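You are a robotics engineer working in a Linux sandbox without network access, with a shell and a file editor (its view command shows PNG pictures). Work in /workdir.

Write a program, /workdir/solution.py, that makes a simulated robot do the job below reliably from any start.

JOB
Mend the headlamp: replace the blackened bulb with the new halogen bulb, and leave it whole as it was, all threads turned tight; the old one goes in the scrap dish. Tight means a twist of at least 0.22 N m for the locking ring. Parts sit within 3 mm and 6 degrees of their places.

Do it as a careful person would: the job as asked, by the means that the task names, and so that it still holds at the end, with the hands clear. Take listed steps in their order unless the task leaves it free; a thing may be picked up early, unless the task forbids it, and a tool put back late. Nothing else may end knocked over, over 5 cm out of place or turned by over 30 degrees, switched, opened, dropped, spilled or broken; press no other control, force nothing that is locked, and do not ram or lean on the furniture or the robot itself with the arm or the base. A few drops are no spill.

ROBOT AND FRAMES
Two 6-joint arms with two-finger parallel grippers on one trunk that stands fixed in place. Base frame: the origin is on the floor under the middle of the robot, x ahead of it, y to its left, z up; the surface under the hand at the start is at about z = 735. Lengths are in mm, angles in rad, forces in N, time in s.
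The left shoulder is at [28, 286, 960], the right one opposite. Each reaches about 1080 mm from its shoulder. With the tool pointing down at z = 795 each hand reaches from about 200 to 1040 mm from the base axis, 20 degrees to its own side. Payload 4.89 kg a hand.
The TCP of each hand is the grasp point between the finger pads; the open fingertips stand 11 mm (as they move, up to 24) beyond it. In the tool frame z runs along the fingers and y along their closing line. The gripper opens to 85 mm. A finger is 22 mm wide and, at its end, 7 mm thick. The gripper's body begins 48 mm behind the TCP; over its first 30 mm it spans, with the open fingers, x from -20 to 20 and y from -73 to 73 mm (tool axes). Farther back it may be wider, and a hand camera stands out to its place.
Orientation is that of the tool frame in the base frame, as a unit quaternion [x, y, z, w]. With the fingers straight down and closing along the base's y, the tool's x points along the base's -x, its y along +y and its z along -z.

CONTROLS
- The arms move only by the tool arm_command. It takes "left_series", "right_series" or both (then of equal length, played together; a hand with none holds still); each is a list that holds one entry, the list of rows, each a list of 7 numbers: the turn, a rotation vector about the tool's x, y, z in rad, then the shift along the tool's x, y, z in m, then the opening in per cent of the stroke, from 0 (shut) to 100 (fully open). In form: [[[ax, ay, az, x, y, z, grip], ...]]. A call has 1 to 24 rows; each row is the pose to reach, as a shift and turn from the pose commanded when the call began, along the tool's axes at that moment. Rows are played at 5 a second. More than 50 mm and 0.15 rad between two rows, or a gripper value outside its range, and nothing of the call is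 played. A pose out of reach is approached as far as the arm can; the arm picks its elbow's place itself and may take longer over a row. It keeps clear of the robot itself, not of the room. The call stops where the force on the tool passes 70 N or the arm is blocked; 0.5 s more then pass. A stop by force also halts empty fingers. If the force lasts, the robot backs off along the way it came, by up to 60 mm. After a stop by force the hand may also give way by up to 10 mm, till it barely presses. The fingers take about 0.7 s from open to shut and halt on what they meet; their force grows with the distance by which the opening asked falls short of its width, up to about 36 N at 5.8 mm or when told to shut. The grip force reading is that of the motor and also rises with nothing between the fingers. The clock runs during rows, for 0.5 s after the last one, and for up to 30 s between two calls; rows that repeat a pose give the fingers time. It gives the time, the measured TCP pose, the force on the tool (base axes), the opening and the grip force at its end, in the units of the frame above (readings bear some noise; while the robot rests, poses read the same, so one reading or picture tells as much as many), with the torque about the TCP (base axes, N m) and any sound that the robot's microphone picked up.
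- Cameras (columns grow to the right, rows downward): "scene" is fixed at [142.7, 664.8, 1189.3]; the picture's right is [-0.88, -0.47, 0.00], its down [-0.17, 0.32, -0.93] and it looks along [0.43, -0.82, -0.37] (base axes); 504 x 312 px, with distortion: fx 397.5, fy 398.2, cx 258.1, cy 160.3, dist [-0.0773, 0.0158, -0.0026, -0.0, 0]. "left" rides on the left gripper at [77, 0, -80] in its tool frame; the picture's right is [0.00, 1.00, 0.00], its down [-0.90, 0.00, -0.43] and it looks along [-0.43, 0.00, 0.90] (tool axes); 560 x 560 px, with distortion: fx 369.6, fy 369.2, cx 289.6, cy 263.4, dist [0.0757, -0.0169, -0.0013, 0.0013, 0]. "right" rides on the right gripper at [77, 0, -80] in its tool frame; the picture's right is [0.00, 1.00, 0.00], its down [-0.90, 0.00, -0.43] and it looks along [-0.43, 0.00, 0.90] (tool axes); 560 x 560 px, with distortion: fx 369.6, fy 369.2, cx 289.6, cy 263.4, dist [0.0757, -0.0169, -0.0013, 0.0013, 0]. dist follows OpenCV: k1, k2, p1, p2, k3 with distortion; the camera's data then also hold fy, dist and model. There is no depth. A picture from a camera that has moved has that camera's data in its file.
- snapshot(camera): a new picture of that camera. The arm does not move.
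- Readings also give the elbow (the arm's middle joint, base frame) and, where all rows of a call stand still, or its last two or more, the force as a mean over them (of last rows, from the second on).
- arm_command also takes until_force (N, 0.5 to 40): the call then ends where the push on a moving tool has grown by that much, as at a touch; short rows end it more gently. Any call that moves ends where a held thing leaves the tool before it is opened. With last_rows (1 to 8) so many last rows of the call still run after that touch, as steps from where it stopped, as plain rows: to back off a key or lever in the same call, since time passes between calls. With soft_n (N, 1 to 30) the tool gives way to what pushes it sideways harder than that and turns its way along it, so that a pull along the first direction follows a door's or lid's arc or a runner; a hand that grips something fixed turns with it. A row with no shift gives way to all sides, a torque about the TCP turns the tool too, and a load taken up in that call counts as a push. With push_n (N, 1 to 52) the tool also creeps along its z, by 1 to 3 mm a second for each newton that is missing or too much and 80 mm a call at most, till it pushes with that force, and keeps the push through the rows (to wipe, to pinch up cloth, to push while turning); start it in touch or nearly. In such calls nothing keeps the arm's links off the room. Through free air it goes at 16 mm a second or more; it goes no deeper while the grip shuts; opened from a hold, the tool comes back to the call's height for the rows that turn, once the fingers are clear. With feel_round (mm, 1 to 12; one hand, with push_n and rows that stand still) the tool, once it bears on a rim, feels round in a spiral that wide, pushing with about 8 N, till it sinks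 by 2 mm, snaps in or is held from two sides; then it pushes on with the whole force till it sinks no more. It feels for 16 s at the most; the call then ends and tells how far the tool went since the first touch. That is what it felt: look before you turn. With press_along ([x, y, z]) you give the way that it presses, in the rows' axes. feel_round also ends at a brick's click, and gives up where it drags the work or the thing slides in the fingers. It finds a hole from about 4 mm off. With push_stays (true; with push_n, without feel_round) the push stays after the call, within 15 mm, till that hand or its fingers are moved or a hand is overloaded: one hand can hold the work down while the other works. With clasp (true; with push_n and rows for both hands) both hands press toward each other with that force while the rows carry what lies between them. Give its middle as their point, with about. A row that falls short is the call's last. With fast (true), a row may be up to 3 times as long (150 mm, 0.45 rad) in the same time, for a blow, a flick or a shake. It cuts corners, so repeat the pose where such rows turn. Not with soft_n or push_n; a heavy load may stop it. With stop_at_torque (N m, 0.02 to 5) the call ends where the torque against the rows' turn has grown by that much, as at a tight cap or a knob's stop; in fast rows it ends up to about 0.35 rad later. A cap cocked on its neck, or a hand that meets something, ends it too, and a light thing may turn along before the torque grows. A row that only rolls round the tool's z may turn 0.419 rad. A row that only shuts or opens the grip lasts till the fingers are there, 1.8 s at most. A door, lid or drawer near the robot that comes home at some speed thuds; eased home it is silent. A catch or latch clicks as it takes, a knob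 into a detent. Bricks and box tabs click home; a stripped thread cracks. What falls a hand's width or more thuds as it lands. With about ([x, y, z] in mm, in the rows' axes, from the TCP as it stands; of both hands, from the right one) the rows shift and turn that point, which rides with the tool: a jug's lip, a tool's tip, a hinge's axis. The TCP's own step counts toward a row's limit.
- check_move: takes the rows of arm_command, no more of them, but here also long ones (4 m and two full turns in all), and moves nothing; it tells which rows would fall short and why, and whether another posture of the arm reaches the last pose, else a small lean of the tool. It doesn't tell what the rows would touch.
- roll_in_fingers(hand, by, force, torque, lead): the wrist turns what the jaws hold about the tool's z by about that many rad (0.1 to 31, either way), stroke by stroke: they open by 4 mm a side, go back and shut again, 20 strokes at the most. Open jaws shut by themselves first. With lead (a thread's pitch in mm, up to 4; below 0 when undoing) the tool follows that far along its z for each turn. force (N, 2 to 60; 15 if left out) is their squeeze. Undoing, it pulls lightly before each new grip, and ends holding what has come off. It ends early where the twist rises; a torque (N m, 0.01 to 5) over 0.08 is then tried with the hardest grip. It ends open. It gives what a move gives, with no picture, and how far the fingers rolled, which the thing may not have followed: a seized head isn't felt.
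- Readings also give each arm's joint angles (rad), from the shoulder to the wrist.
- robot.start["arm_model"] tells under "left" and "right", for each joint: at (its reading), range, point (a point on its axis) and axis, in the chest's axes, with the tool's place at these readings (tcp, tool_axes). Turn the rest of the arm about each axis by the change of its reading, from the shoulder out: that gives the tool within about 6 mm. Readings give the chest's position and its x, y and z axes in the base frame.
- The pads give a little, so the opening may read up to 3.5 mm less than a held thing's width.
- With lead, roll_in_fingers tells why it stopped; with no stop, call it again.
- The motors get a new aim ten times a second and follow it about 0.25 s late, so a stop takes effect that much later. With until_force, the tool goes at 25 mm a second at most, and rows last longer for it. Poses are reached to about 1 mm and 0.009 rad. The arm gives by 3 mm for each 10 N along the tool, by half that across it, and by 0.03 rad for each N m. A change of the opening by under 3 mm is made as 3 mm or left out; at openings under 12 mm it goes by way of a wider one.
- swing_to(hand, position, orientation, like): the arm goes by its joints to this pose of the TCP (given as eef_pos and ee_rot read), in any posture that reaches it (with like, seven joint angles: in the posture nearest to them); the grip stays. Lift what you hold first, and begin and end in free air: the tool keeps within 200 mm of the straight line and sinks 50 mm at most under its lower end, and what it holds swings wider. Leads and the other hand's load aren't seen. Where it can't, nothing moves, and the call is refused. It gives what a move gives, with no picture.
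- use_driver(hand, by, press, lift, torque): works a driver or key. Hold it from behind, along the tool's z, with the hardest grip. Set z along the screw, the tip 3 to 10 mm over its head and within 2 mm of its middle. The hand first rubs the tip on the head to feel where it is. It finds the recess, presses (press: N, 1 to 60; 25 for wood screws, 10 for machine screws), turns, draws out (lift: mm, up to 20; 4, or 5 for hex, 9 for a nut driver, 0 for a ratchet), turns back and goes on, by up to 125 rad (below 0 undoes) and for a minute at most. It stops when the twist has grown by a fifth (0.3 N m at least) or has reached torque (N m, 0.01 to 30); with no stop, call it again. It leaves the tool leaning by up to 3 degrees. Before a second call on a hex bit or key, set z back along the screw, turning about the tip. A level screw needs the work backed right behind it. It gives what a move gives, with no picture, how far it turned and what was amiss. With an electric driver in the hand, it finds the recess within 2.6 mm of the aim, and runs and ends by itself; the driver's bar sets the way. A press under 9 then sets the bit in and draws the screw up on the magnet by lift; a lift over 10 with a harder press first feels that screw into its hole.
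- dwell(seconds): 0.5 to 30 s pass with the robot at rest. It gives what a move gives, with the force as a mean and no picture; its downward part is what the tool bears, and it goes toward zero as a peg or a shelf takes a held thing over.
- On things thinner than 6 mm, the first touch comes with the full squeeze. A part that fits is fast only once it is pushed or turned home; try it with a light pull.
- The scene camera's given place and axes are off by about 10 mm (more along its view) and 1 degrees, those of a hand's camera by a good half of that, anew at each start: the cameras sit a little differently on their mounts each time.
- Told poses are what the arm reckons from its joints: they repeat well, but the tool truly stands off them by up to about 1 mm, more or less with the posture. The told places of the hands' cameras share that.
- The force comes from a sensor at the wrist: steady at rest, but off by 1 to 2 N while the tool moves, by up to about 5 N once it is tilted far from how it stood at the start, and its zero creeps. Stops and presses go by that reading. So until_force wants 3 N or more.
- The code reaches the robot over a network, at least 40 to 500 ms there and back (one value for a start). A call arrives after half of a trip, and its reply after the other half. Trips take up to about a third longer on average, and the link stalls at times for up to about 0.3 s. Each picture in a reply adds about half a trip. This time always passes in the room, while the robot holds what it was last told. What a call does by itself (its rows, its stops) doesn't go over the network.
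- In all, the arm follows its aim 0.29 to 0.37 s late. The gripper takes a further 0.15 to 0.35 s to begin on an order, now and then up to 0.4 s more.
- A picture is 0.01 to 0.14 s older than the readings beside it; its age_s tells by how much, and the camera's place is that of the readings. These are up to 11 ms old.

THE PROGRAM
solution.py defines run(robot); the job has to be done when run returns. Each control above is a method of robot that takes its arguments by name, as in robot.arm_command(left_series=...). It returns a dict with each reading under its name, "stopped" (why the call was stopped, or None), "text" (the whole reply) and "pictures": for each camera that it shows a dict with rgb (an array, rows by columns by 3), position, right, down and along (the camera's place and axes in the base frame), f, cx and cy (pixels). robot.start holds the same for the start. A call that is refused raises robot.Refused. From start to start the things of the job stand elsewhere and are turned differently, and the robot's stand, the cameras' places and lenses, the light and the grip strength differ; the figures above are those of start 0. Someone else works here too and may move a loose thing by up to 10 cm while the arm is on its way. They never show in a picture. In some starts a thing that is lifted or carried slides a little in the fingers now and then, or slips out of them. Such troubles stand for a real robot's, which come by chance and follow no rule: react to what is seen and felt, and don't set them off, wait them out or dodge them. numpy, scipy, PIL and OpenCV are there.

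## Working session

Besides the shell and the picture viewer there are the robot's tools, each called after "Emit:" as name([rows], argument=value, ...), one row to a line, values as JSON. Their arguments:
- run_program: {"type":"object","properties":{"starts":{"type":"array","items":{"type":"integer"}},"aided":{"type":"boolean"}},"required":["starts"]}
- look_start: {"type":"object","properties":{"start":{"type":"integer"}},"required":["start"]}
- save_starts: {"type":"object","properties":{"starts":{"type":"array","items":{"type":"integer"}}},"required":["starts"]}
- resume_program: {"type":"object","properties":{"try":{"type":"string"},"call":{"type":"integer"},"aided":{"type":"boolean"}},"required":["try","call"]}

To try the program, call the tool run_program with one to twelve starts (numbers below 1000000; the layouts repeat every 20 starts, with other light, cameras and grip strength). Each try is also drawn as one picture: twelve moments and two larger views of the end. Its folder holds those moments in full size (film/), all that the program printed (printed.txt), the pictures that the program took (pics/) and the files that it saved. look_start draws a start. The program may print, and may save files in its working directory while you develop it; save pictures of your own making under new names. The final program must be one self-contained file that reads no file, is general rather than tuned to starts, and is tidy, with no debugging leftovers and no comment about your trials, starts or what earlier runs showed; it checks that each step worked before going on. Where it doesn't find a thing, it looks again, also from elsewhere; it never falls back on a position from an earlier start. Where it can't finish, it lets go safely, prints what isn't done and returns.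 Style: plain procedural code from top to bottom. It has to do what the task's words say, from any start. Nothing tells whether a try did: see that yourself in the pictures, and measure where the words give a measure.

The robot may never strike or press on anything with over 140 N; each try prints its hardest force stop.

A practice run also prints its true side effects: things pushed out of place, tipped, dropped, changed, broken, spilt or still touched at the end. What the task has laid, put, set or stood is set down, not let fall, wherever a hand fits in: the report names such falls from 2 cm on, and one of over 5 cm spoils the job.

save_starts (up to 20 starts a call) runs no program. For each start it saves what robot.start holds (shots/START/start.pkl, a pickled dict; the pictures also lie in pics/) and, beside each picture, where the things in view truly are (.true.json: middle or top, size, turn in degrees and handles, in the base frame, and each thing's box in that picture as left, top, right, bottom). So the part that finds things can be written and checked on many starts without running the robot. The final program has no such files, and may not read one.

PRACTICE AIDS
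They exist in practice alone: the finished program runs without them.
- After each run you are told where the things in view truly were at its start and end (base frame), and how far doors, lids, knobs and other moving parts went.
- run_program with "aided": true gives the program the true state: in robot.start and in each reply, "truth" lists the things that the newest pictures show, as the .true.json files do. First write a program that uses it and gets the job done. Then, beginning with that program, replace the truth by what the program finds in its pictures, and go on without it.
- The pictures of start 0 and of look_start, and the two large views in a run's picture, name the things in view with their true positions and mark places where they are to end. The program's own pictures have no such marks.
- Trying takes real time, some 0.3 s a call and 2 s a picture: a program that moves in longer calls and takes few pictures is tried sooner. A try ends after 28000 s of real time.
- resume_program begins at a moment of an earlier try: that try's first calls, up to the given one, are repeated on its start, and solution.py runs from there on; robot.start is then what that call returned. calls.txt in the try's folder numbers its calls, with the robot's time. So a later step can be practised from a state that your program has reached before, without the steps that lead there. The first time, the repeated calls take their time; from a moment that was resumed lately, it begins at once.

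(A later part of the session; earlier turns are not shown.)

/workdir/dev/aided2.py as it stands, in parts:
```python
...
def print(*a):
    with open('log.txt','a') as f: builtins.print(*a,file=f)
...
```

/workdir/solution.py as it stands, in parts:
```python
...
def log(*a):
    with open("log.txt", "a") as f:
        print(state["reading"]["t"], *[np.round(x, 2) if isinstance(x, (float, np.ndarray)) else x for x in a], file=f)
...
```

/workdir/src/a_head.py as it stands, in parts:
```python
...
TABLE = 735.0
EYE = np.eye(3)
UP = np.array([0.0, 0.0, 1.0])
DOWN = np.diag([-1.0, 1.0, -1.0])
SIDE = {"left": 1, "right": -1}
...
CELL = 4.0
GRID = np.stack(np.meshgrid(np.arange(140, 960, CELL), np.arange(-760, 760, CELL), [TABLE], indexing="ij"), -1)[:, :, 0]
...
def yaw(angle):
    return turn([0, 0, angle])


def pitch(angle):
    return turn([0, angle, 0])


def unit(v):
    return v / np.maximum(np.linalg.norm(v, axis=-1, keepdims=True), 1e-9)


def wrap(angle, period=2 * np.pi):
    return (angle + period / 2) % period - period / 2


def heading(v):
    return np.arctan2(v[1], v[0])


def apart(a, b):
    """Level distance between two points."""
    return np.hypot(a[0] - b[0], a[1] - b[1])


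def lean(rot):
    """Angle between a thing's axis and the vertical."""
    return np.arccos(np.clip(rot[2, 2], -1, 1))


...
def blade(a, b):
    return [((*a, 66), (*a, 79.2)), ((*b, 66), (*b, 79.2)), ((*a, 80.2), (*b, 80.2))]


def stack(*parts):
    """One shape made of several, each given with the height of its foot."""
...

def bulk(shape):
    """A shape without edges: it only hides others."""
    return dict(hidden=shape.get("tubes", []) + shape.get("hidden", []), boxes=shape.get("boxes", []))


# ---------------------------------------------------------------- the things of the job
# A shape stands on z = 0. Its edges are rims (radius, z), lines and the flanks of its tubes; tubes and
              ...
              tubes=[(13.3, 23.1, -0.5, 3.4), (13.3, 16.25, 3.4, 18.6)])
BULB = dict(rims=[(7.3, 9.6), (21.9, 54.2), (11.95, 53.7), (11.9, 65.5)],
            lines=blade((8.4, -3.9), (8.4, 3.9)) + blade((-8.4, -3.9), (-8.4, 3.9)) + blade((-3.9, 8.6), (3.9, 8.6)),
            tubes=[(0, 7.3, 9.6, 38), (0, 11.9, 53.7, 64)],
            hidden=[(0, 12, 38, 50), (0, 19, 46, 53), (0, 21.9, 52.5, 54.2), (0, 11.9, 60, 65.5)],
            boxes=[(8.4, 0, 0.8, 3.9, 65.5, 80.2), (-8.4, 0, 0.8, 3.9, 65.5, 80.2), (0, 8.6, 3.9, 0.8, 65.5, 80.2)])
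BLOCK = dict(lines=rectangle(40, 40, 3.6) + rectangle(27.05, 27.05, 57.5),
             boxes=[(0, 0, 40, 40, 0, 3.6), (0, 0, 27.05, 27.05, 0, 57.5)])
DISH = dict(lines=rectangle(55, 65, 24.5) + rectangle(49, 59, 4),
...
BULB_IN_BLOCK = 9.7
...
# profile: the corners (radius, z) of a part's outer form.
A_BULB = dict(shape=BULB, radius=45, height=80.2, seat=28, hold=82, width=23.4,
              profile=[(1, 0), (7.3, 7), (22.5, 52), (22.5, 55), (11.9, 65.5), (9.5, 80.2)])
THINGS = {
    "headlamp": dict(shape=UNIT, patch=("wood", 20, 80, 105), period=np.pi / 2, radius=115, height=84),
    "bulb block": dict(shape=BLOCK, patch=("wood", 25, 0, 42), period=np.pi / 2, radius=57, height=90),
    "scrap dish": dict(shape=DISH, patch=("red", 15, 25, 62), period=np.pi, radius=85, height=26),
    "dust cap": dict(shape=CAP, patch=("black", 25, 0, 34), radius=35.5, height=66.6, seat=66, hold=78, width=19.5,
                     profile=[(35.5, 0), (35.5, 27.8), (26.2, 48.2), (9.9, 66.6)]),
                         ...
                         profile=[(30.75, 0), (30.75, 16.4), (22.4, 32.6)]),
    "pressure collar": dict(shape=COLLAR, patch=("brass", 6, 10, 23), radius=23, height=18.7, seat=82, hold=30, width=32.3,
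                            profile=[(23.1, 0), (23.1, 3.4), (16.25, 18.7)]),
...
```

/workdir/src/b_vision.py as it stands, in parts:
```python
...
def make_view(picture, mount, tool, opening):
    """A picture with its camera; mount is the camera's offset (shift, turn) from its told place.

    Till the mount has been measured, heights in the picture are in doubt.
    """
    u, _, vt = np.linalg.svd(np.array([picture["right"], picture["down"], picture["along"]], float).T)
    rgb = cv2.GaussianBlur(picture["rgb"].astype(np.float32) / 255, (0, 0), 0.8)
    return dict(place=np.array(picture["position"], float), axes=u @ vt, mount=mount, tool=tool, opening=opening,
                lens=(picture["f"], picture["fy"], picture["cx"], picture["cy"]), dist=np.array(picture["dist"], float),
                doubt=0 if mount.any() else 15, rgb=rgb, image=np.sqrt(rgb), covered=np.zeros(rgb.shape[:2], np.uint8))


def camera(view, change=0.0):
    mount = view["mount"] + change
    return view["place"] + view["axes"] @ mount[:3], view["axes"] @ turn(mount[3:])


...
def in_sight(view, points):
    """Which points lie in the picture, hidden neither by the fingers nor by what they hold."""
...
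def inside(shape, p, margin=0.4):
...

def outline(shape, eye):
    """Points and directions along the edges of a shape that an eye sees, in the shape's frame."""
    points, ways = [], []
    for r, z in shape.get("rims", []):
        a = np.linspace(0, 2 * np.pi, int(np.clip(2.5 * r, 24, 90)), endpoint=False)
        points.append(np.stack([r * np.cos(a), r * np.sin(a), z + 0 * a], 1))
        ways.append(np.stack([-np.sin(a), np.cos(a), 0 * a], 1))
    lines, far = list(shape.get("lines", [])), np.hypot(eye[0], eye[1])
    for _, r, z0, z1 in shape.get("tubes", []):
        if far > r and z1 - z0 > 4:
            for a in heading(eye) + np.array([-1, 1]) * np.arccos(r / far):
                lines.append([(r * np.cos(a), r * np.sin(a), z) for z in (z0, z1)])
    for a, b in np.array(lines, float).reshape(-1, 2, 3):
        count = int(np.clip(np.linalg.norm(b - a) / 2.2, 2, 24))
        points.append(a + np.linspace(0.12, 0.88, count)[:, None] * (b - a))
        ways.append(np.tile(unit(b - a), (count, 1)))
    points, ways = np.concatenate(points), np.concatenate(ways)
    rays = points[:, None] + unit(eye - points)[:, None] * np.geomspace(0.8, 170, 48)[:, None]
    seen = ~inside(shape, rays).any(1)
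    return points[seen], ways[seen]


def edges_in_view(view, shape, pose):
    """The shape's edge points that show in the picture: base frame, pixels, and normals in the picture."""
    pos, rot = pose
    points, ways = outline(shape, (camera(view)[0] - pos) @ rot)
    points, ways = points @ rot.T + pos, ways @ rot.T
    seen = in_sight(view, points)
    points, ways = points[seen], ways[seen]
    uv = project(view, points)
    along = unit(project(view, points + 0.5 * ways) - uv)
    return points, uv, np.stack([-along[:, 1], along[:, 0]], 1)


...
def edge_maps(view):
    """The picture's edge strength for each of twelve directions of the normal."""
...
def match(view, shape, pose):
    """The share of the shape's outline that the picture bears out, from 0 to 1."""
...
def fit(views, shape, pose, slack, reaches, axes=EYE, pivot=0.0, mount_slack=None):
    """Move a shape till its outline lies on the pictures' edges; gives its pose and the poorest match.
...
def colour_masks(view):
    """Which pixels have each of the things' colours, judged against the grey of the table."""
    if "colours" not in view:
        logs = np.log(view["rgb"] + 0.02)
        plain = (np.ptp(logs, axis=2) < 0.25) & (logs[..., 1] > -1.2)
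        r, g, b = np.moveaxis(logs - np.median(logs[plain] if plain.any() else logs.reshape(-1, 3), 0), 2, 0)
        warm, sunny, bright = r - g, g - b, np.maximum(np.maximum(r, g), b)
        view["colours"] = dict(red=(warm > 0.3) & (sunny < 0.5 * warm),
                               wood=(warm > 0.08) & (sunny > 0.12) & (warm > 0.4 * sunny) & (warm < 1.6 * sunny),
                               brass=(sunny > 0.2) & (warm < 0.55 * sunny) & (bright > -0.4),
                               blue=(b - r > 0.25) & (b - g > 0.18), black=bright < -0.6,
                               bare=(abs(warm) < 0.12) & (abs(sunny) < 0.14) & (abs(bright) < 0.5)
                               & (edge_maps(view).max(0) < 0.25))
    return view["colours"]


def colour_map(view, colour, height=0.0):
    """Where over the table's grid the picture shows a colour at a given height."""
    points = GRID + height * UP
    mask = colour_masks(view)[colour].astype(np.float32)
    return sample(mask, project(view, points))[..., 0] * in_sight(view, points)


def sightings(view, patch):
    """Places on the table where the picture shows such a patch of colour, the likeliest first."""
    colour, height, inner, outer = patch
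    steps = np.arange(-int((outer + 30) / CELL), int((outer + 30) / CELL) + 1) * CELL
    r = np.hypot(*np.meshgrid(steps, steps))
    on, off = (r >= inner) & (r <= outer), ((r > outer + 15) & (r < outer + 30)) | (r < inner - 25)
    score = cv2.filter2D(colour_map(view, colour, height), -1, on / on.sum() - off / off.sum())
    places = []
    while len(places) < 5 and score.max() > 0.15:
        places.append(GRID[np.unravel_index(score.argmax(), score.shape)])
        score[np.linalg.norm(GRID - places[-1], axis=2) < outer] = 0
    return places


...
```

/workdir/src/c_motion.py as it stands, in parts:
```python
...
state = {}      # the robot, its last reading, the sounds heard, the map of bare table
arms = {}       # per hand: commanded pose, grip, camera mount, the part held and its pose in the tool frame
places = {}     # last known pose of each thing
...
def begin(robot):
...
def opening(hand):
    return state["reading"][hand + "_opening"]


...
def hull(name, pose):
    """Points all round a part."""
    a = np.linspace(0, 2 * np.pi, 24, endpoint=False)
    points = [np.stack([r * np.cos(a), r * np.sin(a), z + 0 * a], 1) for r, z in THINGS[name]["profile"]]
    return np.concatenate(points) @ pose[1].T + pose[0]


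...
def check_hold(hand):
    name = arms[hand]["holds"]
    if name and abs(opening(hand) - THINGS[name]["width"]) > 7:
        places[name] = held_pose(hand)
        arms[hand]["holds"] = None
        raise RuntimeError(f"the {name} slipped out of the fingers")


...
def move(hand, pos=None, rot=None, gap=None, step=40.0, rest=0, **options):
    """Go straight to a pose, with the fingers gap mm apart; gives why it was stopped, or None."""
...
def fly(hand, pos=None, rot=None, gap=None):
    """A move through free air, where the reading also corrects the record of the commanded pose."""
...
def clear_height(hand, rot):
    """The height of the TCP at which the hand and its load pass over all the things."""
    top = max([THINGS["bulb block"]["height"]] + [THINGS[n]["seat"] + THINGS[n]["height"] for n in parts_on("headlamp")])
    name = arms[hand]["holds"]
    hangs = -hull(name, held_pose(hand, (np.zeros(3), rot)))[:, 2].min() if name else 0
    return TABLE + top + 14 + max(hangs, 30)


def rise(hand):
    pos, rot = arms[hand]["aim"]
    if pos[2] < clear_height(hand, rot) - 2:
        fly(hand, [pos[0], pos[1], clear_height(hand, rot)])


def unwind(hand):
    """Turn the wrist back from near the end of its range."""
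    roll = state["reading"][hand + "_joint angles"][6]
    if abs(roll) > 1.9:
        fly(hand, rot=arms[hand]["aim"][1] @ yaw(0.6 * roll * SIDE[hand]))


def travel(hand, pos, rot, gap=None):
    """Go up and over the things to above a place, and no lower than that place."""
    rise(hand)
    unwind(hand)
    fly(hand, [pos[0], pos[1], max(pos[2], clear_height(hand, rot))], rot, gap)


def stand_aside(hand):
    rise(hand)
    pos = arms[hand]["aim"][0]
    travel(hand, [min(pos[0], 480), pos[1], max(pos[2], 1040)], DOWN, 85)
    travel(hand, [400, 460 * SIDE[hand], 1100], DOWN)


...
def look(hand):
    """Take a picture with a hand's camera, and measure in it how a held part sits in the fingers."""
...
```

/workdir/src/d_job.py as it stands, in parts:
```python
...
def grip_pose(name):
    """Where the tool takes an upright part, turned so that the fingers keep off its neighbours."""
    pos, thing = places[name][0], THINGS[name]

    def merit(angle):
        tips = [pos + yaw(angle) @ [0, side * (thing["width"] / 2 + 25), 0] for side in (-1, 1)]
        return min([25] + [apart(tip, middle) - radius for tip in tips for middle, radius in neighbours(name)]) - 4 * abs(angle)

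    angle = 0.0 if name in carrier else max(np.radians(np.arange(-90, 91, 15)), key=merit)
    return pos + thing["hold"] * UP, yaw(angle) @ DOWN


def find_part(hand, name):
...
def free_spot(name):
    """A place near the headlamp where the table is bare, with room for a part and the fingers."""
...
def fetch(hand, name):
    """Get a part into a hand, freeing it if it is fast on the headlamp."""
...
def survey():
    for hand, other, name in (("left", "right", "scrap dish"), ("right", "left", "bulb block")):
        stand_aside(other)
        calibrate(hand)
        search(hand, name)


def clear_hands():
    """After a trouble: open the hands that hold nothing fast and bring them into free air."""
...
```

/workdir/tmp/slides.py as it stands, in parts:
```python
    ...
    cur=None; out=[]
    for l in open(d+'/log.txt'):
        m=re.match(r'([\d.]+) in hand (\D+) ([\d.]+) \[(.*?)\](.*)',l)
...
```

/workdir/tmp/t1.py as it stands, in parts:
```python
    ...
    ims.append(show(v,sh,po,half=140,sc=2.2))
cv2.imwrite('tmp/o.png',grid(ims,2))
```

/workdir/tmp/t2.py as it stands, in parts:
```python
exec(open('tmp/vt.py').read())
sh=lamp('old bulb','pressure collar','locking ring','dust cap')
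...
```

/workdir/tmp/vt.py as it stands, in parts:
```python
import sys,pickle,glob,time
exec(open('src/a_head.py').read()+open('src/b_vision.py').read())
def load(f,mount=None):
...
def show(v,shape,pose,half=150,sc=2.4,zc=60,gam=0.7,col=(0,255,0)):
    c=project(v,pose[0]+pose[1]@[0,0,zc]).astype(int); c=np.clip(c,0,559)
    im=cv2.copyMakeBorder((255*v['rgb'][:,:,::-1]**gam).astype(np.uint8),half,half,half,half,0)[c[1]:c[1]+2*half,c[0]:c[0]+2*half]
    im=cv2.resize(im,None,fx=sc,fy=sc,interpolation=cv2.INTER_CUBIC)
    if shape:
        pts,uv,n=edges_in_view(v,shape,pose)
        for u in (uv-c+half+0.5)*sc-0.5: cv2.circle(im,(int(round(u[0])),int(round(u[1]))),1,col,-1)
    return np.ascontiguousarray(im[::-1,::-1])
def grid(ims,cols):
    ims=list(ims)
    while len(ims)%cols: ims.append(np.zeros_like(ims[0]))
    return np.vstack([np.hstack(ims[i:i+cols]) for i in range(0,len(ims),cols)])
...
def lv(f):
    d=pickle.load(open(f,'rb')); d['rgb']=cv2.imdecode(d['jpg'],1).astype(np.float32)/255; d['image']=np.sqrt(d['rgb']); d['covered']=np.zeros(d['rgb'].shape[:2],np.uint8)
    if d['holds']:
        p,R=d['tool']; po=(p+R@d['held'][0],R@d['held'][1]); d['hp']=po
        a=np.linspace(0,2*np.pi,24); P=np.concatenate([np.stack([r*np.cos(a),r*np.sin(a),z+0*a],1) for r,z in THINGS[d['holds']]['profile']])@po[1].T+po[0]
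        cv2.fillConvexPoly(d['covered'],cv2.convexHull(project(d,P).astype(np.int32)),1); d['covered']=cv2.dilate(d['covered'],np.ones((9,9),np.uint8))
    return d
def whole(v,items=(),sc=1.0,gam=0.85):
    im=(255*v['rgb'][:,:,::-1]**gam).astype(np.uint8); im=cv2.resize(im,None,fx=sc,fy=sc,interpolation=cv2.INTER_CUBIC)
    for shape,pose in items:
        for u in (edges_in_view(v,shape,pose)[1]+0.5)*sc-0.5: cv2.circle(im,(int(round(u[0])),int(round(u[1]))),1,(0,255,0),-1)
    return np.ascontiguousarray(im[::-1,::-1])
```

Emit:
resume_program(try="027_start305", call=129)

```text
start 305: the program ran to its end; ended at 364 s after 25 calls; force stops 0; side effects: hl bulb is still touched; picture: runs/028_start305/film.png
truly, at the start (base frame, mm): headlamp unit middle [515.0, -35.0, 777.0], turned -90.0 degrees; halogen bulb middle [514.0, -275.0, 785.0], turned -97.0 degrees; rubber dust cap middle [515.0, -35.0, 835.0], turned -90.0 degrees; scrap dish top [588.0, 247.0, 739.0], turned -87.0 degrees; bulb block middle [513.0, -276.0, 764.0], turned -97.0 degrees; scrap dish middle [588.0, 247.0, 748.0], turned -87.0 degrees; teal work t-shirt middle [804.0, 396.0, 778.0], its own corners (two of the hem, then the upper outer ends) [[679.0, 395.0, 744.0], [827.0, 409.0, 742.0], [713.0, 282.0, 737.0], [722.0, 457.0, 736.0]], the middle of its top edge [941.0, 365.0, 742.0], 14% lying open; headlamp leaflet middle [806.0, -58.0, 868.0], turned -95.0 degrees
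truly, at the end (base frame, mm): headlamp unit middle [515.0, -35.0, 777.0], turned -90.0 degrees; halogen bulb middle [454.0, -277.0, 868.0], turned -89.0 degrees; pressure collar middle [359.0, 57.0, 744.0], turned -90.0 degrees; locking ring middle [352.0, -111.0, 751.0], turned 90.0 degrees; rubber dust cap middle [449.0, 132.0, 768.0], turned -90.0 degrees; blackened bulb middle [583.0, 237.0, 754.0], turned 13.0 degrees; scrap dish top [588.0, 247.0, 739.0], turned -87.0 degrees; bulb block middle [513.0, -276.0, 764.0], turned -97.0 degrees; headlamp leaflet middle [806.0, -58.0, 868.0], turned -95.0 degrees
335.4 [ 513. -276.  842.] open 23.2 held [-0.4 -0.5 82.3] None None
337.2 [ 514. -276.  857.] open 23.2 held [-0.1 -0.6 82.3] None None
338.9 [ 513. -276.  887.] open 23.2 held [-0.7 -0.4 82.3] None None
340.6 [ 514. -276.  921.] open 23.2 held [ 0.3 -0.4 82.3] None None
343.9 [ 514. -276.  921.] open 23.2 held [ 0.3 -0.5 82.3] None None
347.3 [ 514. -276.  921.] open 23.2 held [ 0.4 -0.5 82.3] None None
350.7 [ 514. -276.  921.] open 23.2 held [ 0.4 -0.5 82.3] None None
354.1 [ 514. -276.  921.] open 23.2 held [ 0.4 -0.5 82.3] None None
356.1 [ 454. -275.  921.] open 22.4 held [-1.4 -0.4 86.4] None None
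358.0 [ 514. -275.  921.] open 22.4 held [-0.7 -0.3 86.4] None None
359.9 [ 454. -275.  921.] open 22.4 held [-1.1 -0.4 86.4] None None
361.8 [ 514. -276.  922.] open 22.4 held [-0.3 -0.5 86.4] None None
the new bulb slipped out of the fingers
]
right_wrist_force: [1.1, 0.0, -0.6]
right_ft_torque: [0.02, 0.15, 0.0]
right_opening: 12.9
right_gripper_force: 31.2
right_joint angles: [0.026, -0.063, 0.0, 2.232, 2.171, 1.569, 0.021]
right_elbow: [32.9, -413.8, 1383.7]
right joints allow a turn about the tool's z of: [2.967, -2.967]
chest position: [0.1, 0.0, 960.0]
chest axes: [[1.0, -0.0001, -0.0001], [0.0001, 1.0, 0.0], [0.0001, 0.0, 1.0]] None 12.9
```

```bash
cd /workdir && cp -r src src_027 && python3 - <<'E'
def sub(f,a,b):
    s=open(f).read(); assert s.count(a)==1,(f,a,s.count(a)); open(f,'w').write(s.replace(a,b))
sub('src/a_head.py','hold=82,','hold=80,')
sub('src/a_head.py','hold=78,','hold=75,')
sub('src/a_head.py','hold=30,','hold=29,')
sub('src/c_motion.py','if name and abs(opening(hand) - THINGS[name]["width"]) > 7:','if name and opening(hand) < 5:')
s=open('src/c_motion.py').read()
i=s.index('def unwind('); j=s.index('def stand_aside')
s=s[:i]+'''def travel(hand, pos, rot, gap=None):
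    """Go up and over the things to above a place, and no lower than that place."""
    rise(hand)
    axes = arms[hand]["aim"][1]
    roll = SIDE[hand] * state["reading"][hand + "_joint angles"][6]
    twist = Rotation.from_matrix(axes.T @ rot).as_rotvec()[2]
    if abs(roll - twist) > np.pi:
        fly(hand, rot=axes @ yaw(roll))
    fly(hand, [pos[0], pos[1], max(pos[2], clear_height(hand, rot))], rot, gap)


'''+s[j:]
open('src/c_motion.py','w').write(s)
sub('src/d_job.py','''    angle = 0.0 if name in carrier else max(np.radians(np.arange(-90, 91, 15)), key=merit)
''','''    angle = 0.0 if name in carrier else max(np.radians(np.arange(-90, 91, 15)), key=merit)
    if thing["shape"] is BULB:
        angle = wrap(heading(places[name][1][:, 1]), np.pi)
''')
E
python3 build.py && cat >> solution.py <<'E'

def run(robot):
    begin(robot)
    rng=np.random.default_rng(int(robot.start["pictures"]["scene"]["rgb"].sum())%100000)
    survey()
    lamp=places["headlamp"][0]
    for hand,name in (("right","dust cap"),("right","locking ring"),("right","pressure collar"),("left","old bulb"),("right","new bulb")):
        try:
            stand_aside("left" if hand=="right" else "right")
            fetch(hand,name)
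            a={"old bulb":places["scrap dish"][0],"new bulb":places["bulb block"][0]}.get(name)
            a=free_spot(name) if a is None else a
            f=rng.uniform(0.05,1.0); p=lamp+f*(a-lamp); p[2]=0
            travel(hand,p,arms[hand]["aim"][1]); look(hand)
            arms[hand]["holds"]=None
            move(hand,gap=85,rest=8)
            print(name,"dropped at",np.round(p-lamp)[:2],state["reading"].get("heard"))
            places[name]=(np.r_[p[:2],TABLE],EYE)
            travel(hand,[p[0]-30,p[1],1000],DOWN); look(hand); log("DROP",name,p)
        except RuntimeError as e: print(name,e); clear_hands()
    travel("right",[400,-60,1150],DOWN); look("right")
E
```

```text
1003 lines
```

Emit:
run_program(starts=[0,1,2,3,4,6], aided=true)

```text
start 0: the program ran to its end; ended at 294 s after 126 calls; force stops 0; side effects: hl cap on the floor; hl worn was dropped, not set down; picture: runs/029_start0/film.png
truly, at the start (base frame, mm): headlamp unit middle [515.0, -85.0, 777.0], turned -90.0 degrees; halogen bulb middle [521.0, -263.0, 785.0], turned -105.0 degrees; rubber dust cap middle [515.0, -85.0, 835.0], turned -90.0 degrees; scrap dish top [589.0, 203.0, 739.0], turned -88.0 degrees; bulb block middle [520.0, -264.0, 764.0], turned -105.0 degrees; scrap dish middle [589.0, 203.0, 748.0], turned -88.0 degrees; headlamp leaflet middle [790.0, -104.0, 868.0], turned -95.0 degrees
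truly, at the end (base frame, mm): headlamp unit middle [515.0, -85.0, 777.0], turned -90.0 degrees; halogen bulb middle [513.0, -213.0, 755.0], turned -164.0 degrees; pressure collar middle [394.0, -27.0, 744.0], turned -90.0 degrees; locking ring middle [458.0, 68.0, 751.0], turned -97.0 degrees; blackened bulb middle [504.0, 21.0, 752.0], turned -92.0 degrees; scrap dish top [589.0, 203.0, 739.0], turned -88.0 degrees
dust cap dropped at [-96. -46.] thud, thud
locking ring dropped at [-56. 103.] thud
pressure collar dropped at [-121.   58.] thud
old bulb dropped at [14. 55.] None
new bulb dropped at [  2. -65.] None

start 1: the program ran to its end; ended at 305 s after 127 calls; force stops 0; side effects: hl cap on the floor; hl worn was dropped, not set down; picture: runs/029_start1/film.png
truly, at the start (base frame, mm): headlamp unit middle [565.0, 15.0, 777.0], turned -90.0 degrees; halogen bulb middle [639.0, -236.0, 785.0], turned -87.0 degrees; rubber dust cap middle [565.0, 15.0, 835.0], turned -90.0 degrees; scrap dish top [665.0, 292.0, 739.0], turned -71.0 degrees; scrap dish middle [665.0, 292.0, 748.0], turned -71.0 degrees; bulb block middle [639.0, -237.0, 764.0], turned -87.0 degrees; teal work t-shirt middle [854.0, 446.0, 778.0], its own corners (two of the hem, then the upper outer ends) [[729.0, 445.0, 744.0], [877.0, 459.0, 742.0], [763.0, 332.0, 737.0], [772.0, 507.0, 736.0]], the middle of its top edge [991.0, 415.0, 742.0], 14% lying open
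truly, at the end (base frame, mm): headlamp unit middle [565.0, 15.0, 777.0], turned -90.0 degrees; halogen bulb middle [565.0, 16.0, 803.0], turned -74.0 degrees; pressure collar middle [528.0, -86.0, 756.0], turned -47.0 degrees; locking ring middle [560.0, 128.0, 762.0], turned 144.0 degrees; rubber dust cap middle [362.0, 200.0, 38.0], turned -61.0 degrees; blackened bulb middle [619.0, 172.0, 751.0], turned -75.0 degrees; scrap dish top [665.0, 292.0, 739.0], turned -71.0 degrees
dust cap dropped at [-39.  20.] thud
locking ring dropped at [-34. 122.] thud
pressure collar dropped at [-10. -31.] None
old bulb dropped at [ 57. 154.] thud
new bulb dropped at [  6. -22.] None

start 2: the program ran to its end; ended at 211 s after 129 calls; force stops 0; side effects: none; picture: runs/029_start2/film.png
truly, at the start (base frame, mm): headlamp unit middle [515.0, 15.0, 777.0], turned -90.0 degrees; halogen bulb middle [545.0, -187.0, 785.0], turned -72.0 degrees; rubber dust cap middle [515.0, 15.0, 835.0], turned -90.0 degrees; scrap dish top [582.0, 280.0, 739.0], turned -90.0 degrees; bulb block middle [544.0, -188.0, 764.0], turned -72.0 degrees; scrap dish middle [582.0, 280.0, 748.0], turned -90.0 degrees; teal work t-shirt middle [803.0, 446.0, 778.0], its own corners (two of the hem, then the upper outer ends) [[679.0, 446.0, 744.0], [827.0, 459.0, 742.0], [713.0, 332.0, 737.0], [722.0, 507.0, 736.0]], the middle of its top edge [941.0, 415.0, 742.0], 14% lying open; headlamp leaflet middle [827.0, 16.0, 868.0], turned -98.0 degrees
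truly, at the end (base frame, mm): headlamp unit middle [515.0, 15.0, 777.0], turned -90.0 degrees; halogen bulb middle [545.0, -187.0, 785.0], turned -72.0 degrees; rubber dust cap middle [505.0, 22.0, 845.0], turned -94.0 degrees; scrap dish top [582.0, 280.0, 739.0], turned -90.0 degrees; bulb block middle [544.0, -188.0, 764.0], turned -72.0 degrees; scrap dish middle [582.0, 280.0, 748.0], turned -90.0 degrees
dust cap dropped at [-10.   4.] None
locking ring the headlamp is nowhere to be seen
pressure collar the headlamp is nowhere to be seen
old bulb the headlamp is nowhere to be seen
new bulb the new bulb has moved

start 3: the program ran to its end; ended at 290 s after 127 calls; force stops 0; side effects: hl worn was dropped, not set down; picture: runs/029_start3/film.png
truly, at the start (base frame, mm): headlamp unit middle [415.0, -85.0, 777.0], turned -90.0 degrees; halogen bulb middle [414.0, -277.0, 785.0], turned -126.0 degrees; rubber dust cap middle [415.0, -85.0, 835.0], turned -90.0 degrees; scrap dish top [529.0, 183.0, 739.0], turned -77.0 degrees; headlamp leaflet middle [717.0, -164.0, 868.0], turned -94.0 degrees; scrap dish middle [529.0, 183.0, 748.0], turned -77.0 degrees; bulb block middle [413.0, -277.0, 764.0], turned -126.0 degrees; teal work t-shirt middle [703.0, 346.0, 778.0], its own corners (two of the hem, then the upper outer ends) [[579.0, 346.0, 744.0], [727.0, 359.0, 742.0], [613.0, 232.0, 737.0], [622.0, 407.0, 736.0]], the middle of its top edge [841.0, 315.0, 742.0], 14% lying open
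truly, at the end (base frame, mm): headlamp unit middle [415.0, -85.0, 777.0], turned -90.0 degrees; halogen bulb middle [477.0, -274.0, 751.0], turned 167.0 degrees; pressure collar middle [355.0, -6.0, 768.0], turned -89.0 degrees; locking ring middle [364.0, 43.0, 751.0], turned 59.0 degrees; rubber dust cap middle [328.0, 132.0, 768.0], turned -55.0 degrees; blackened bulb middle [546.0, 181.0, 756.0], turned -140.0 degrees; scrap dish top [530.0, 184.0, 739.0], turned -77.0 degrees; bulb block middle [413.0, -278.0, 764.0], turned -126.0 degrees
dust cap dropped at [-5. 11.] None
locking ring dropped at [-39. 133.] thud
pressure collar dropped at [-19.  39.] None
old bulb dropped at [103. 242.] thud
new bulb dropped at [  -1. -134.] thud

start 4: the program ran to its end; ended at 250 s after 129 calls; force stops 0; side effects: none; picture: runs/029_start4/film.png
truly, at the start (base frame, mm): 
truly, at the end (base frame, mm): 
dust cap dropped at [ -4. -10.] None
locking ring the headlamp is nowhere to be seen
pressure collar the headlamp is nowhere to be seen
old bulb the headlamp is nowhere to be seen
new bulb the new bulb has moved

start 6: the program ran to its end; ended at 363 s after 139 calls; force stops 0; side effects: none; picture: runs/029_start6/film.png
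truly, at the start (base frame, mm): 
truly, at the end (base frame, mm): 
dust cap dropped at [-14.  23.] None
locking ring dropped at [-160.   76.] thud
pressure collar dropped at [-5.  8.] None
old bulb the old bulb is not where it should be
new bulb the new bulb has moved
```

```bash
cd /workdir && cat > tmp/drops.py <<'E'
exec(open('tmp/vt.py').read())
import re
def drops(pat='runs/029_*'):
    out=[]
    for d in sorted(glob.glob(pat)):
        L=open(d+'/log.txt').read().split('\n')
        for i,l in enumerate(L):
            m=re.match(r'[\d.]+ DROP (\D+) \[',l)
            if m: out.append((d,m[1],d+'/'+L[i-1].split()[1]+'.pkl'))
    return out
if __name__=='__main__':
    ims=[]
    for d,n,f in drops():
        if d[-1] in '24': 
            if n!='dust cap': continue
        v=lv(f); im=cv2.resize(whole(v)[60:480,70:490],(315,315),interpolation=cv2.INTER_AREA); cv2.putText(im,d[-6:]+' '+n,(4,14),0,0.5,(0,255,0),1); ims.append(im)
    cv2.imwrite('tmp/o.png',grid(ims,5)); print(len(ims))
E
python3 tmp/drops.py; grep -h "new bulb\|old bulb" runs/029_start{0,1,3,2}/log.txt | cut -c1-110 | head -40
```

```text
20
239.7 track old bulb 0.73 [514.77 -84.77 763.13] -0.47
245.9 track old bulb 0.67 [514.61 -84.95 763.11] -5.39
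252.0 grasp old bulb 22.8 [-0.11 -0.15 -0.71] [0.0, 0.0, 0.5]
254.6 in hand old bulb 0.61 [ 0.26  0.46 17.29] [0.01 0.25]
261.6 DROP old bulb [527.75 -30.91   0.  ]
269.9 track new bulb 0.59 [ 518.63 -264.12  744.66] -15.97
275.6 track new bulb 0.81 [ 518.9  -264.07  744.58] -15.87
282.1 grasp new bulb 23.1 [ 0.6  -0.33 -0.28] [1.1, 0.3, 1.0]
285.1 in hand new bulb 0.7 [-0.09  0.13 17.72] [-0.07 -0.18]
291.8 DROP new bulb [ 515.85 -150.9     0.  ]
255.7 track old bulb 0.65 [565.08  15.07 763.12] 0.17
257.7 track old bulb 0.69 [564.9   15.08 763.18] -0.14
263.7 grasp old bulb 22.8 [-0.   -0.38  0.32] [-0.1, 0.0, 0.6]
267.2 in hand old bulb 0.63 [-0.58 -0.16 18.32] [-0.15 -0.33]
274.5 DROP old bulb [621.51 168.97   0.  ]
282.4 track new bulb 0.62 [ 638.63 -236.77  744.7 ] 6.74
284.4 track new bulb 0.59 [ 638.35 -236.69  744.71] 1.8
290.9 grasp new bulb 23.2 [-0.05 -0.21  0.19] [-0.3, -0.1, 0.7]
294.8 in hand new bulb 0.66 [ 0.09 -0.27 18.19] [ 0.1  -0.23]
301.9 DROP new bulb [571.29  -7.01   0.  ]
238.5 track old bulb 0.85 [415.08 -85.27 763.04] -0.19
244.6 track old bulb 0.75 [414.98 -84.88 763.07] -0.3
250.6 grasp old bulb 22.8 [ 0.42 -0.22 -0.37] [-0.7, 0.5, 0.5]
254.2 in hand old bulb 0.64 [-0.16  0.03 17.63] [-0.08  0.12]
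261.2 DROP old bulb [518.05 156.99   0.  ]
268.4 track new bulb 0.66 [ 413.28 -277.41  744.66] -39.13
273.5 track new bulb 0.81 [ 413.2  -276.92  744.57] -37.23
279.4 grasp new bulb 23.1 [ 0.2   0.52 -0.07] [0.1, -1.0, -1.3]
282.2 in hand new bulb 0.68 [ 0.24 -0.11 17.93] [0.02 0.13]
288.0 DROP new bulb [ 413.72 -219.27    0.  ]
202.3 track new bulb 0.65 [ 545.58 -188.15  744.67] 17.59
204.4 track new bulb 0.55 [ 545.51 -188.07  744.67] 0.0
```

View /workdir/tmp/o.png

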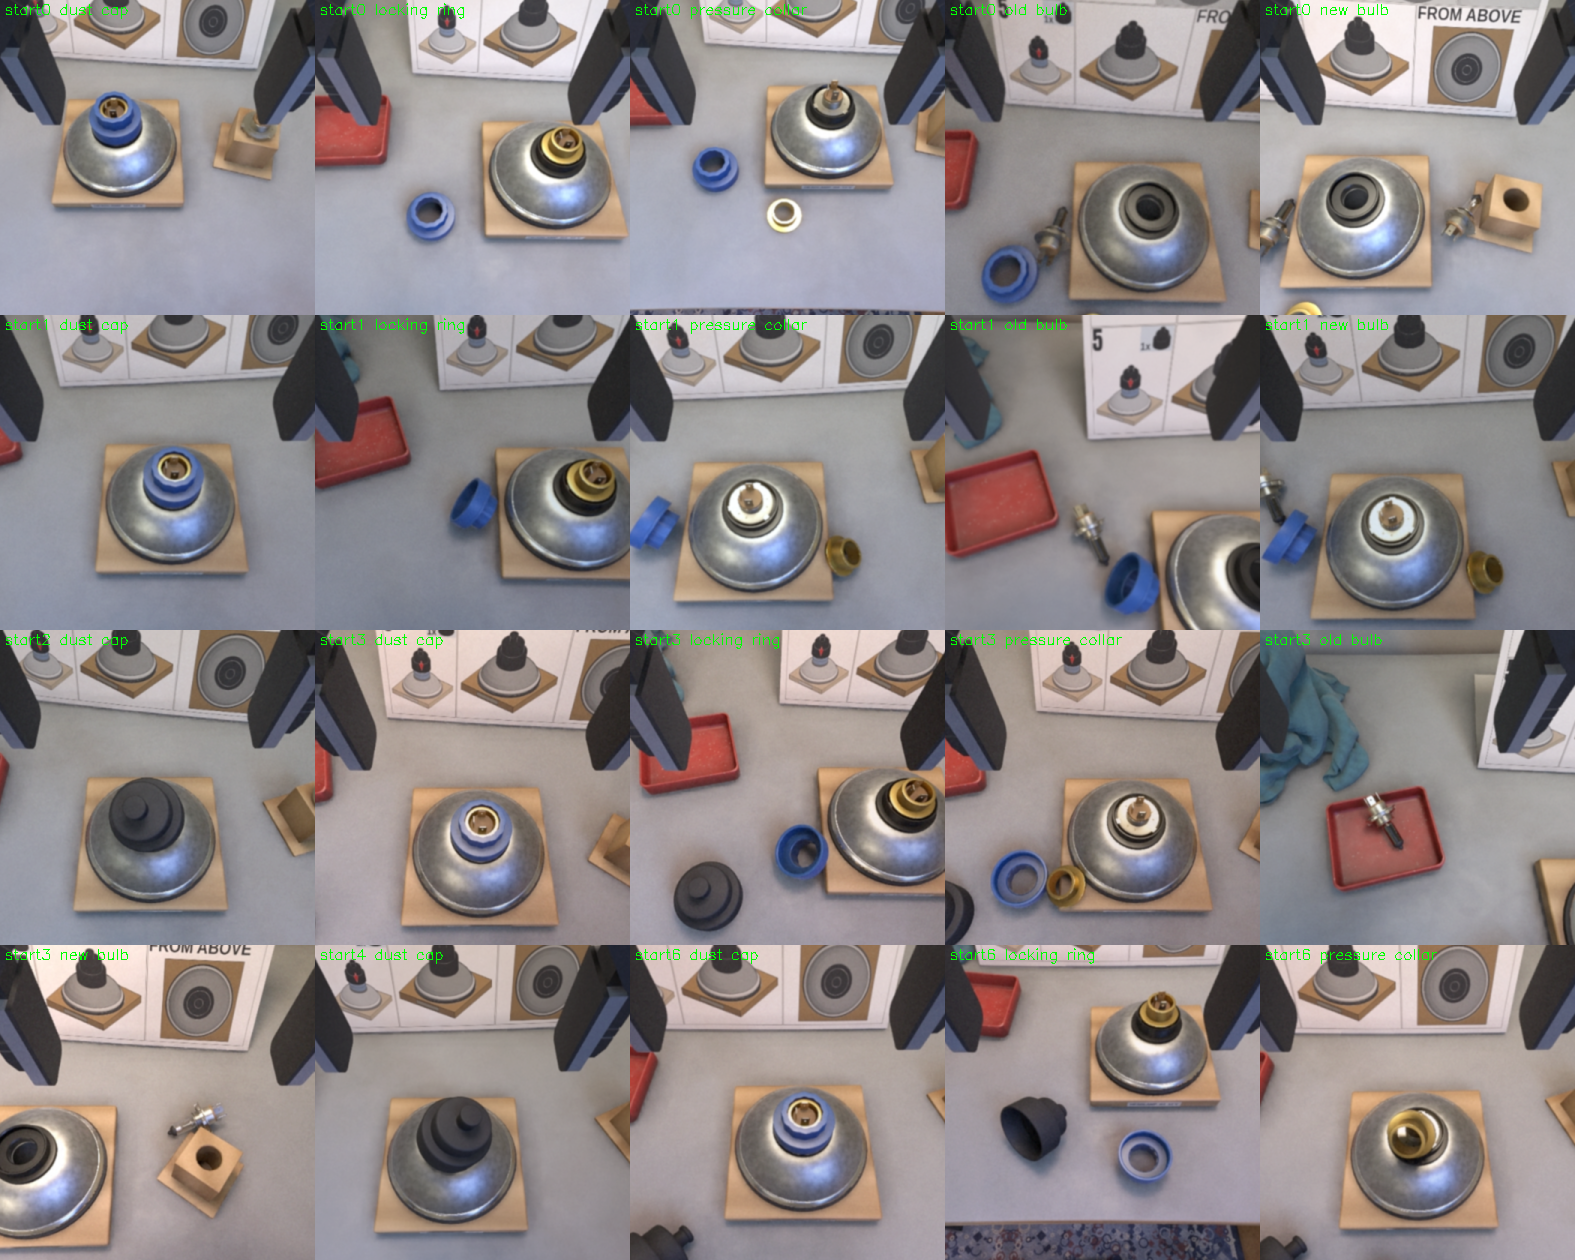

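```bash
cd /workdir && python3 - <<'E'
def sub(f,a,b):
    s=open(f).read(); assert s.count(a)==1,(f,a,s.count(a)); open(f,'w').write(s.replace(a,b))
def between(f,a,b,new):
    s=open(f).read(); i=s.index(a); j=s.index(b,i) if b else len(s); open(f,'w').write(s[:i]+new+s[j:])
A,B,C,D='src/a_head.py','src/b_vision.py','src/c_motion.py','src/d_job.py'
between(A,'def bulk(','# ---------------------------------------------------------------- the things','''def hull(thing, pose):
    """Points all round a part."""
    a = np.linspace(0, 2 * np.pi, 24, endpoint=False)
    points = [np.stack([r * np.cos(a), r * np.sin(a), z + 0 * a], 1) for r, z in thing["profile"]]
    return np.concatenate(points) @ pose[1].T + pose[0]


def underside(points):
    """The point under the middle of a body, level with its lowest point."""
    low, high = points.min(0), points.max(0)
    return np.r_[(low + high)[:2] / 2, low[2]]


''')
between(A,'BULB = dict(','BLOCK =','''BULB = dict(rims=[(7.3, 9.6), (21.9, 54.2), (11.95, 53.7), (11.9, 65.5)],
            tubes=[(0, 7.3, 9.6, 38), (0, 11.9, 53.7, 64)],
            hidden=[(0, 12, 38, 50), (0, 19, 46, 53), (0, 21.9, 52.5, 54.2), (0, 11.9, 60, 65.5)],
            boxes=[(8.4, 0, 0.8, 3.9, 65.5, 80.2), (-8.4, 0, 0.8, 3.9, 65.5, 80.2), (0, 8.6, 3.9, 0.8, 65.5, 80.2)])
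BLADES = blade((8.4, -3.9), (8.4, 3.9)) + blade((-8.4, -3.9), (-8.4, 3.9)) + blade((-3.9, 8.6), (3.9, 8.6))
KEYED_BULB = dict(BULB, lines=BLADES)
''')
sub(A,'A_BULB = dict(shape=BULB, radius=45,','A_BULB = dict(shape=BULB, patch=("busy", 18, 0, 24), radius=45,')
sub(B,'doubt=0 if mount.any() else 15, rgb=rgb,','doubt=0 if mount.any() else 15, others=[], rgb=rgb,')
between(B,'def outline(','    """Points and directions','''def hides(shape, points, eye):
    """Which points a shape hides from an eye, all in the shape's frame."""
    rays = points[:, None] + unit(eye - points)[:, None] * np.geomspace(0.8, 170, 48)[:, None]
    return inside(shape, rays).any(1)


def outline(shape, eye):
''')
sub(B,'''    rays = points[:, None] + unit(eye - points)[:, None] * np.geomspace(0.8, 170, 48)[:, None]
    seen = ~inside(shape, rays).any(1)
    return points''','''    seen = ~hides(shape, points, eye)
    return points''')
sub(B,'''    pos, rot = pose
    points, ways = outline(shape, (camera(view)[0] - pos) @ rot)
    points, ways = points @ rot.T + pos, ways @ rot.T
    seen = in_sight(view, points)
''','''    (pos, rot), eye = pose, camera(view)[0]
    points, ways = outline(shape, (eye - pos) @ rot)
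    points, ways = points @ rot.T + pos, ways @ rot.T
    seen = in_sight(view, points)
    for other, (foot, axes), radius in view["others"]:
        if apart(foot, pos) < radius + 40:
            seen &= ~hides(other, (points - foot) @ axes, (eye - foot) @ axes)
''')
sub(B,'''        view["colours"] = dict(red=''','''        busy = edge_maps(view).max(0) > 0.25
        view["colours"] = dict(red=''')
sub(B,'''black=bright < -0.6,
                               bare=(abs(warm) < 0.12) & (abs(sunny) < 0.14) & (abs(bright) < 0.5)
                               & (edge_maps(view).max(0) < 0.25))''','''black=bright < -0.6, busy=busy,
                               bare=(abs(warm) < 0.12) & (abs(sunny) < 0.14) & (abs(bright) < 0.5) & ~busy)''')
between(B,'def sightings(',None,'''def sightings(view, patch, region):
    """Places within a region of the table where the picture shows such a patch, the likeliest first."""
    colour, height, inner, outer = patch
    steps = np.arange(-int((outer + 30) / CELL), int((outer + 30) / CELL) + 1) * CELL
    r = np.hypot(*np.meshgrid(steps, steps))
    on, off = (r >= inner) & (r <= outer), ((r > outer + 15) & (r < outer + 30)) | (r < inner - 25)
    score = cv2.filter2D(colour_map(view, colour, height), -1, on / on.sum() - off / off.sum()) * region
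    spots = []
    while len(spots) < 6 and score.max() > 0.15:
        spots.append(GRID[np.unravel_index(score.argmax(), score.shape)])
        score[np.linalg.norm(GRID - spots[-1], axis=2) < outer] = 0
    return spots


def leanings(*angles):
    """Rotations that lean an upright thing by each of the angles, to all sides."""
    return [yaw(way) @ pitch(angle) for angle in angles for way in np.radians(np.arange(0, 360, 30 if angle % np.pi else 360))]


def standing(view, thing, shape, spots):
    """The best pose of a thing that stands on the table at one of the spots, and its match."""
    best, period = (None, 0.0), thing.get("period", 0.0)
    slack = [30, 30, view["doubt"], 0, 0, 0.2 if period else 0]
    for spot in spots:
        for angle in np.arange(-period / 2, period / 2 - 0.01, np.pi / 12) if period else [0.0]:
            found = fit([view], shape, (spot, yaw(angle)), slack, [20, 6, 4, 3])
            if found[1] > best[1] and apart(found[0][0], spot) < 35:
                best = found
    return best


def fit_loose(view, thing, pose):
    """Fit a part that may lean any way and lie at any height."""
    return fit([view], thing["shape"], pose, [6, 6, 6, 0.2, 0.2, 0.2], [14, 8, 6, 4, 4, 3, 2], pivot=thing["height"] / 2)


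def fallen(view, thing, spots, seats):
    """The best pose of a part that lies any way at one of the spots or sits askew on a seat, and its match."""
    tries = [(spot - underside(hull(thing, (0, rot))), rot) for spot in spots for rot in leanings(0, 0.6, 1.3, 2.0, np.pi)]
    tries += [(seat + 6 * UP + (UP - rot[:, 2]) * thing["hold"] / 2, rot) for seat in seats for rot in leanings(0, 0.35)]
    rough = [fit([view], thing["shape"], pose, [30, 30, 0, 0, 0, 0.1], [24, 5], pivot=thing["height"] / 2) for pose in tries]
    rough.sort(key=lambda found: -found[1])
    fine = [fit_loose(view, thing, pose) for pose, _ in rough[:16]]
    return max([(None, 0.0)] + [f for f in fine if hull(thing, f[0])[:, 2].min() > TABLE - 6], key=lambda found: found[1])
''')
E
cat > tmp/t3.py <<'E'
__name__='x'
exec(open('tmp/drops.py').read())
from multiprocessing import Pool
def seat_height(n,b): return BULB_IN_BLOCK if b=='bulb block' else THINGS[n]['seat']
def prep(v,name):
    P,Cc=v['places'],v['carrier']
    def fs(b): return stack((THINGS[b]['shape'],0),*[(THINGS[p]['shape'],seat_height(p,b)) for p in Cc if Cc[p]==b and p!=name])
    v['others']=[(fs(b),P[b],THINGS[b]['radius']) for b in ('headlamp','bulb block','scrap dish') if b in P]; v['doubt']=0
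    region=(np.linalg.norm(GRID-P['headlamp'][0],axis=2)<400)&(GRID[...,0]<P['headlamp'][0][0]+160)&(np.linalg.norm(GRID-P['headlamp'][0],axis=2)>80)
    return region,[P['headlamp'][0]+THINGS[name]['seat']*UP]
def one(a):
    d,n,f=a; v=lv(f); t=time.time(); region,seats=prep(v,n); th=THINGS[n]
    sp=sightings(v,th['patch'],region); st=standing(v,th,th['shape'],sp); fa=fallen(v,th,sp,seats)
    po=fa[0]
    im=show(v,th['shape'],po,half=65,sc=2.3,zc=th['height']/2) if po else np.zeros((299,299,3),np.uint8)
    txt=f"{d[-1]} {n.split()[-1]} st{st[1]:.2f} f{fa[1]:.2f}"+(f" l{np.degrees(lean(po[1])):.0f} z{hull(th,po)[:,2].min()-TABLE:.0f}" if po else '')
    cv2.putText(im,txt,(3,14),0,0.5,(0,255,255),1); return im,txt+f' n{len(sp)} {time.time()-t:.1f}s'
L=[a for a in drops() if not(a[0][-1] in '24' and a[1]!='dust cap')]
cv2.setNumThreads(1)
with Pool(8) as p: R=p.map(one,L)
print(*[r[1] for r in R],sep='\n'); cv2.imwrite('tmp/o.png',grid([r[0] for r in R],5))
E
nproc; OMP_NUM_THREADS=1 python3 tmp/t3.py
```

```text
2Traceback (most recent call last):
  File "/workdir/tmp/t3.py", line 20, in <module>
    with Pool(8) as p: R=p.map(one,L)
                         ~~~~~^^^^^^^
    return self._map_async(func, iterable, mapstar, chunksize).get()
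           ~~~~~~~~~~~~~~~~~~~~~~~~~~~~~~~~~~~~~~~~~~~~~~~~~~~~~~~^^
    raise self._value
    put(task)
    ~~~^^^^^^
    self._send_bytes(_ForkingPickler.dumps(obj))
                     ~~~~~~~~~~~~~~~~~~~~~^^^^^
    cls(buf, protocol).dump(obj)
    ~~~~~~~~~~~~~~~~~~~~~~~^^^^^
_pickle.PicklingError: Can't pickle <function one at 0x7f149774f740>: import of module 'x' failed
```

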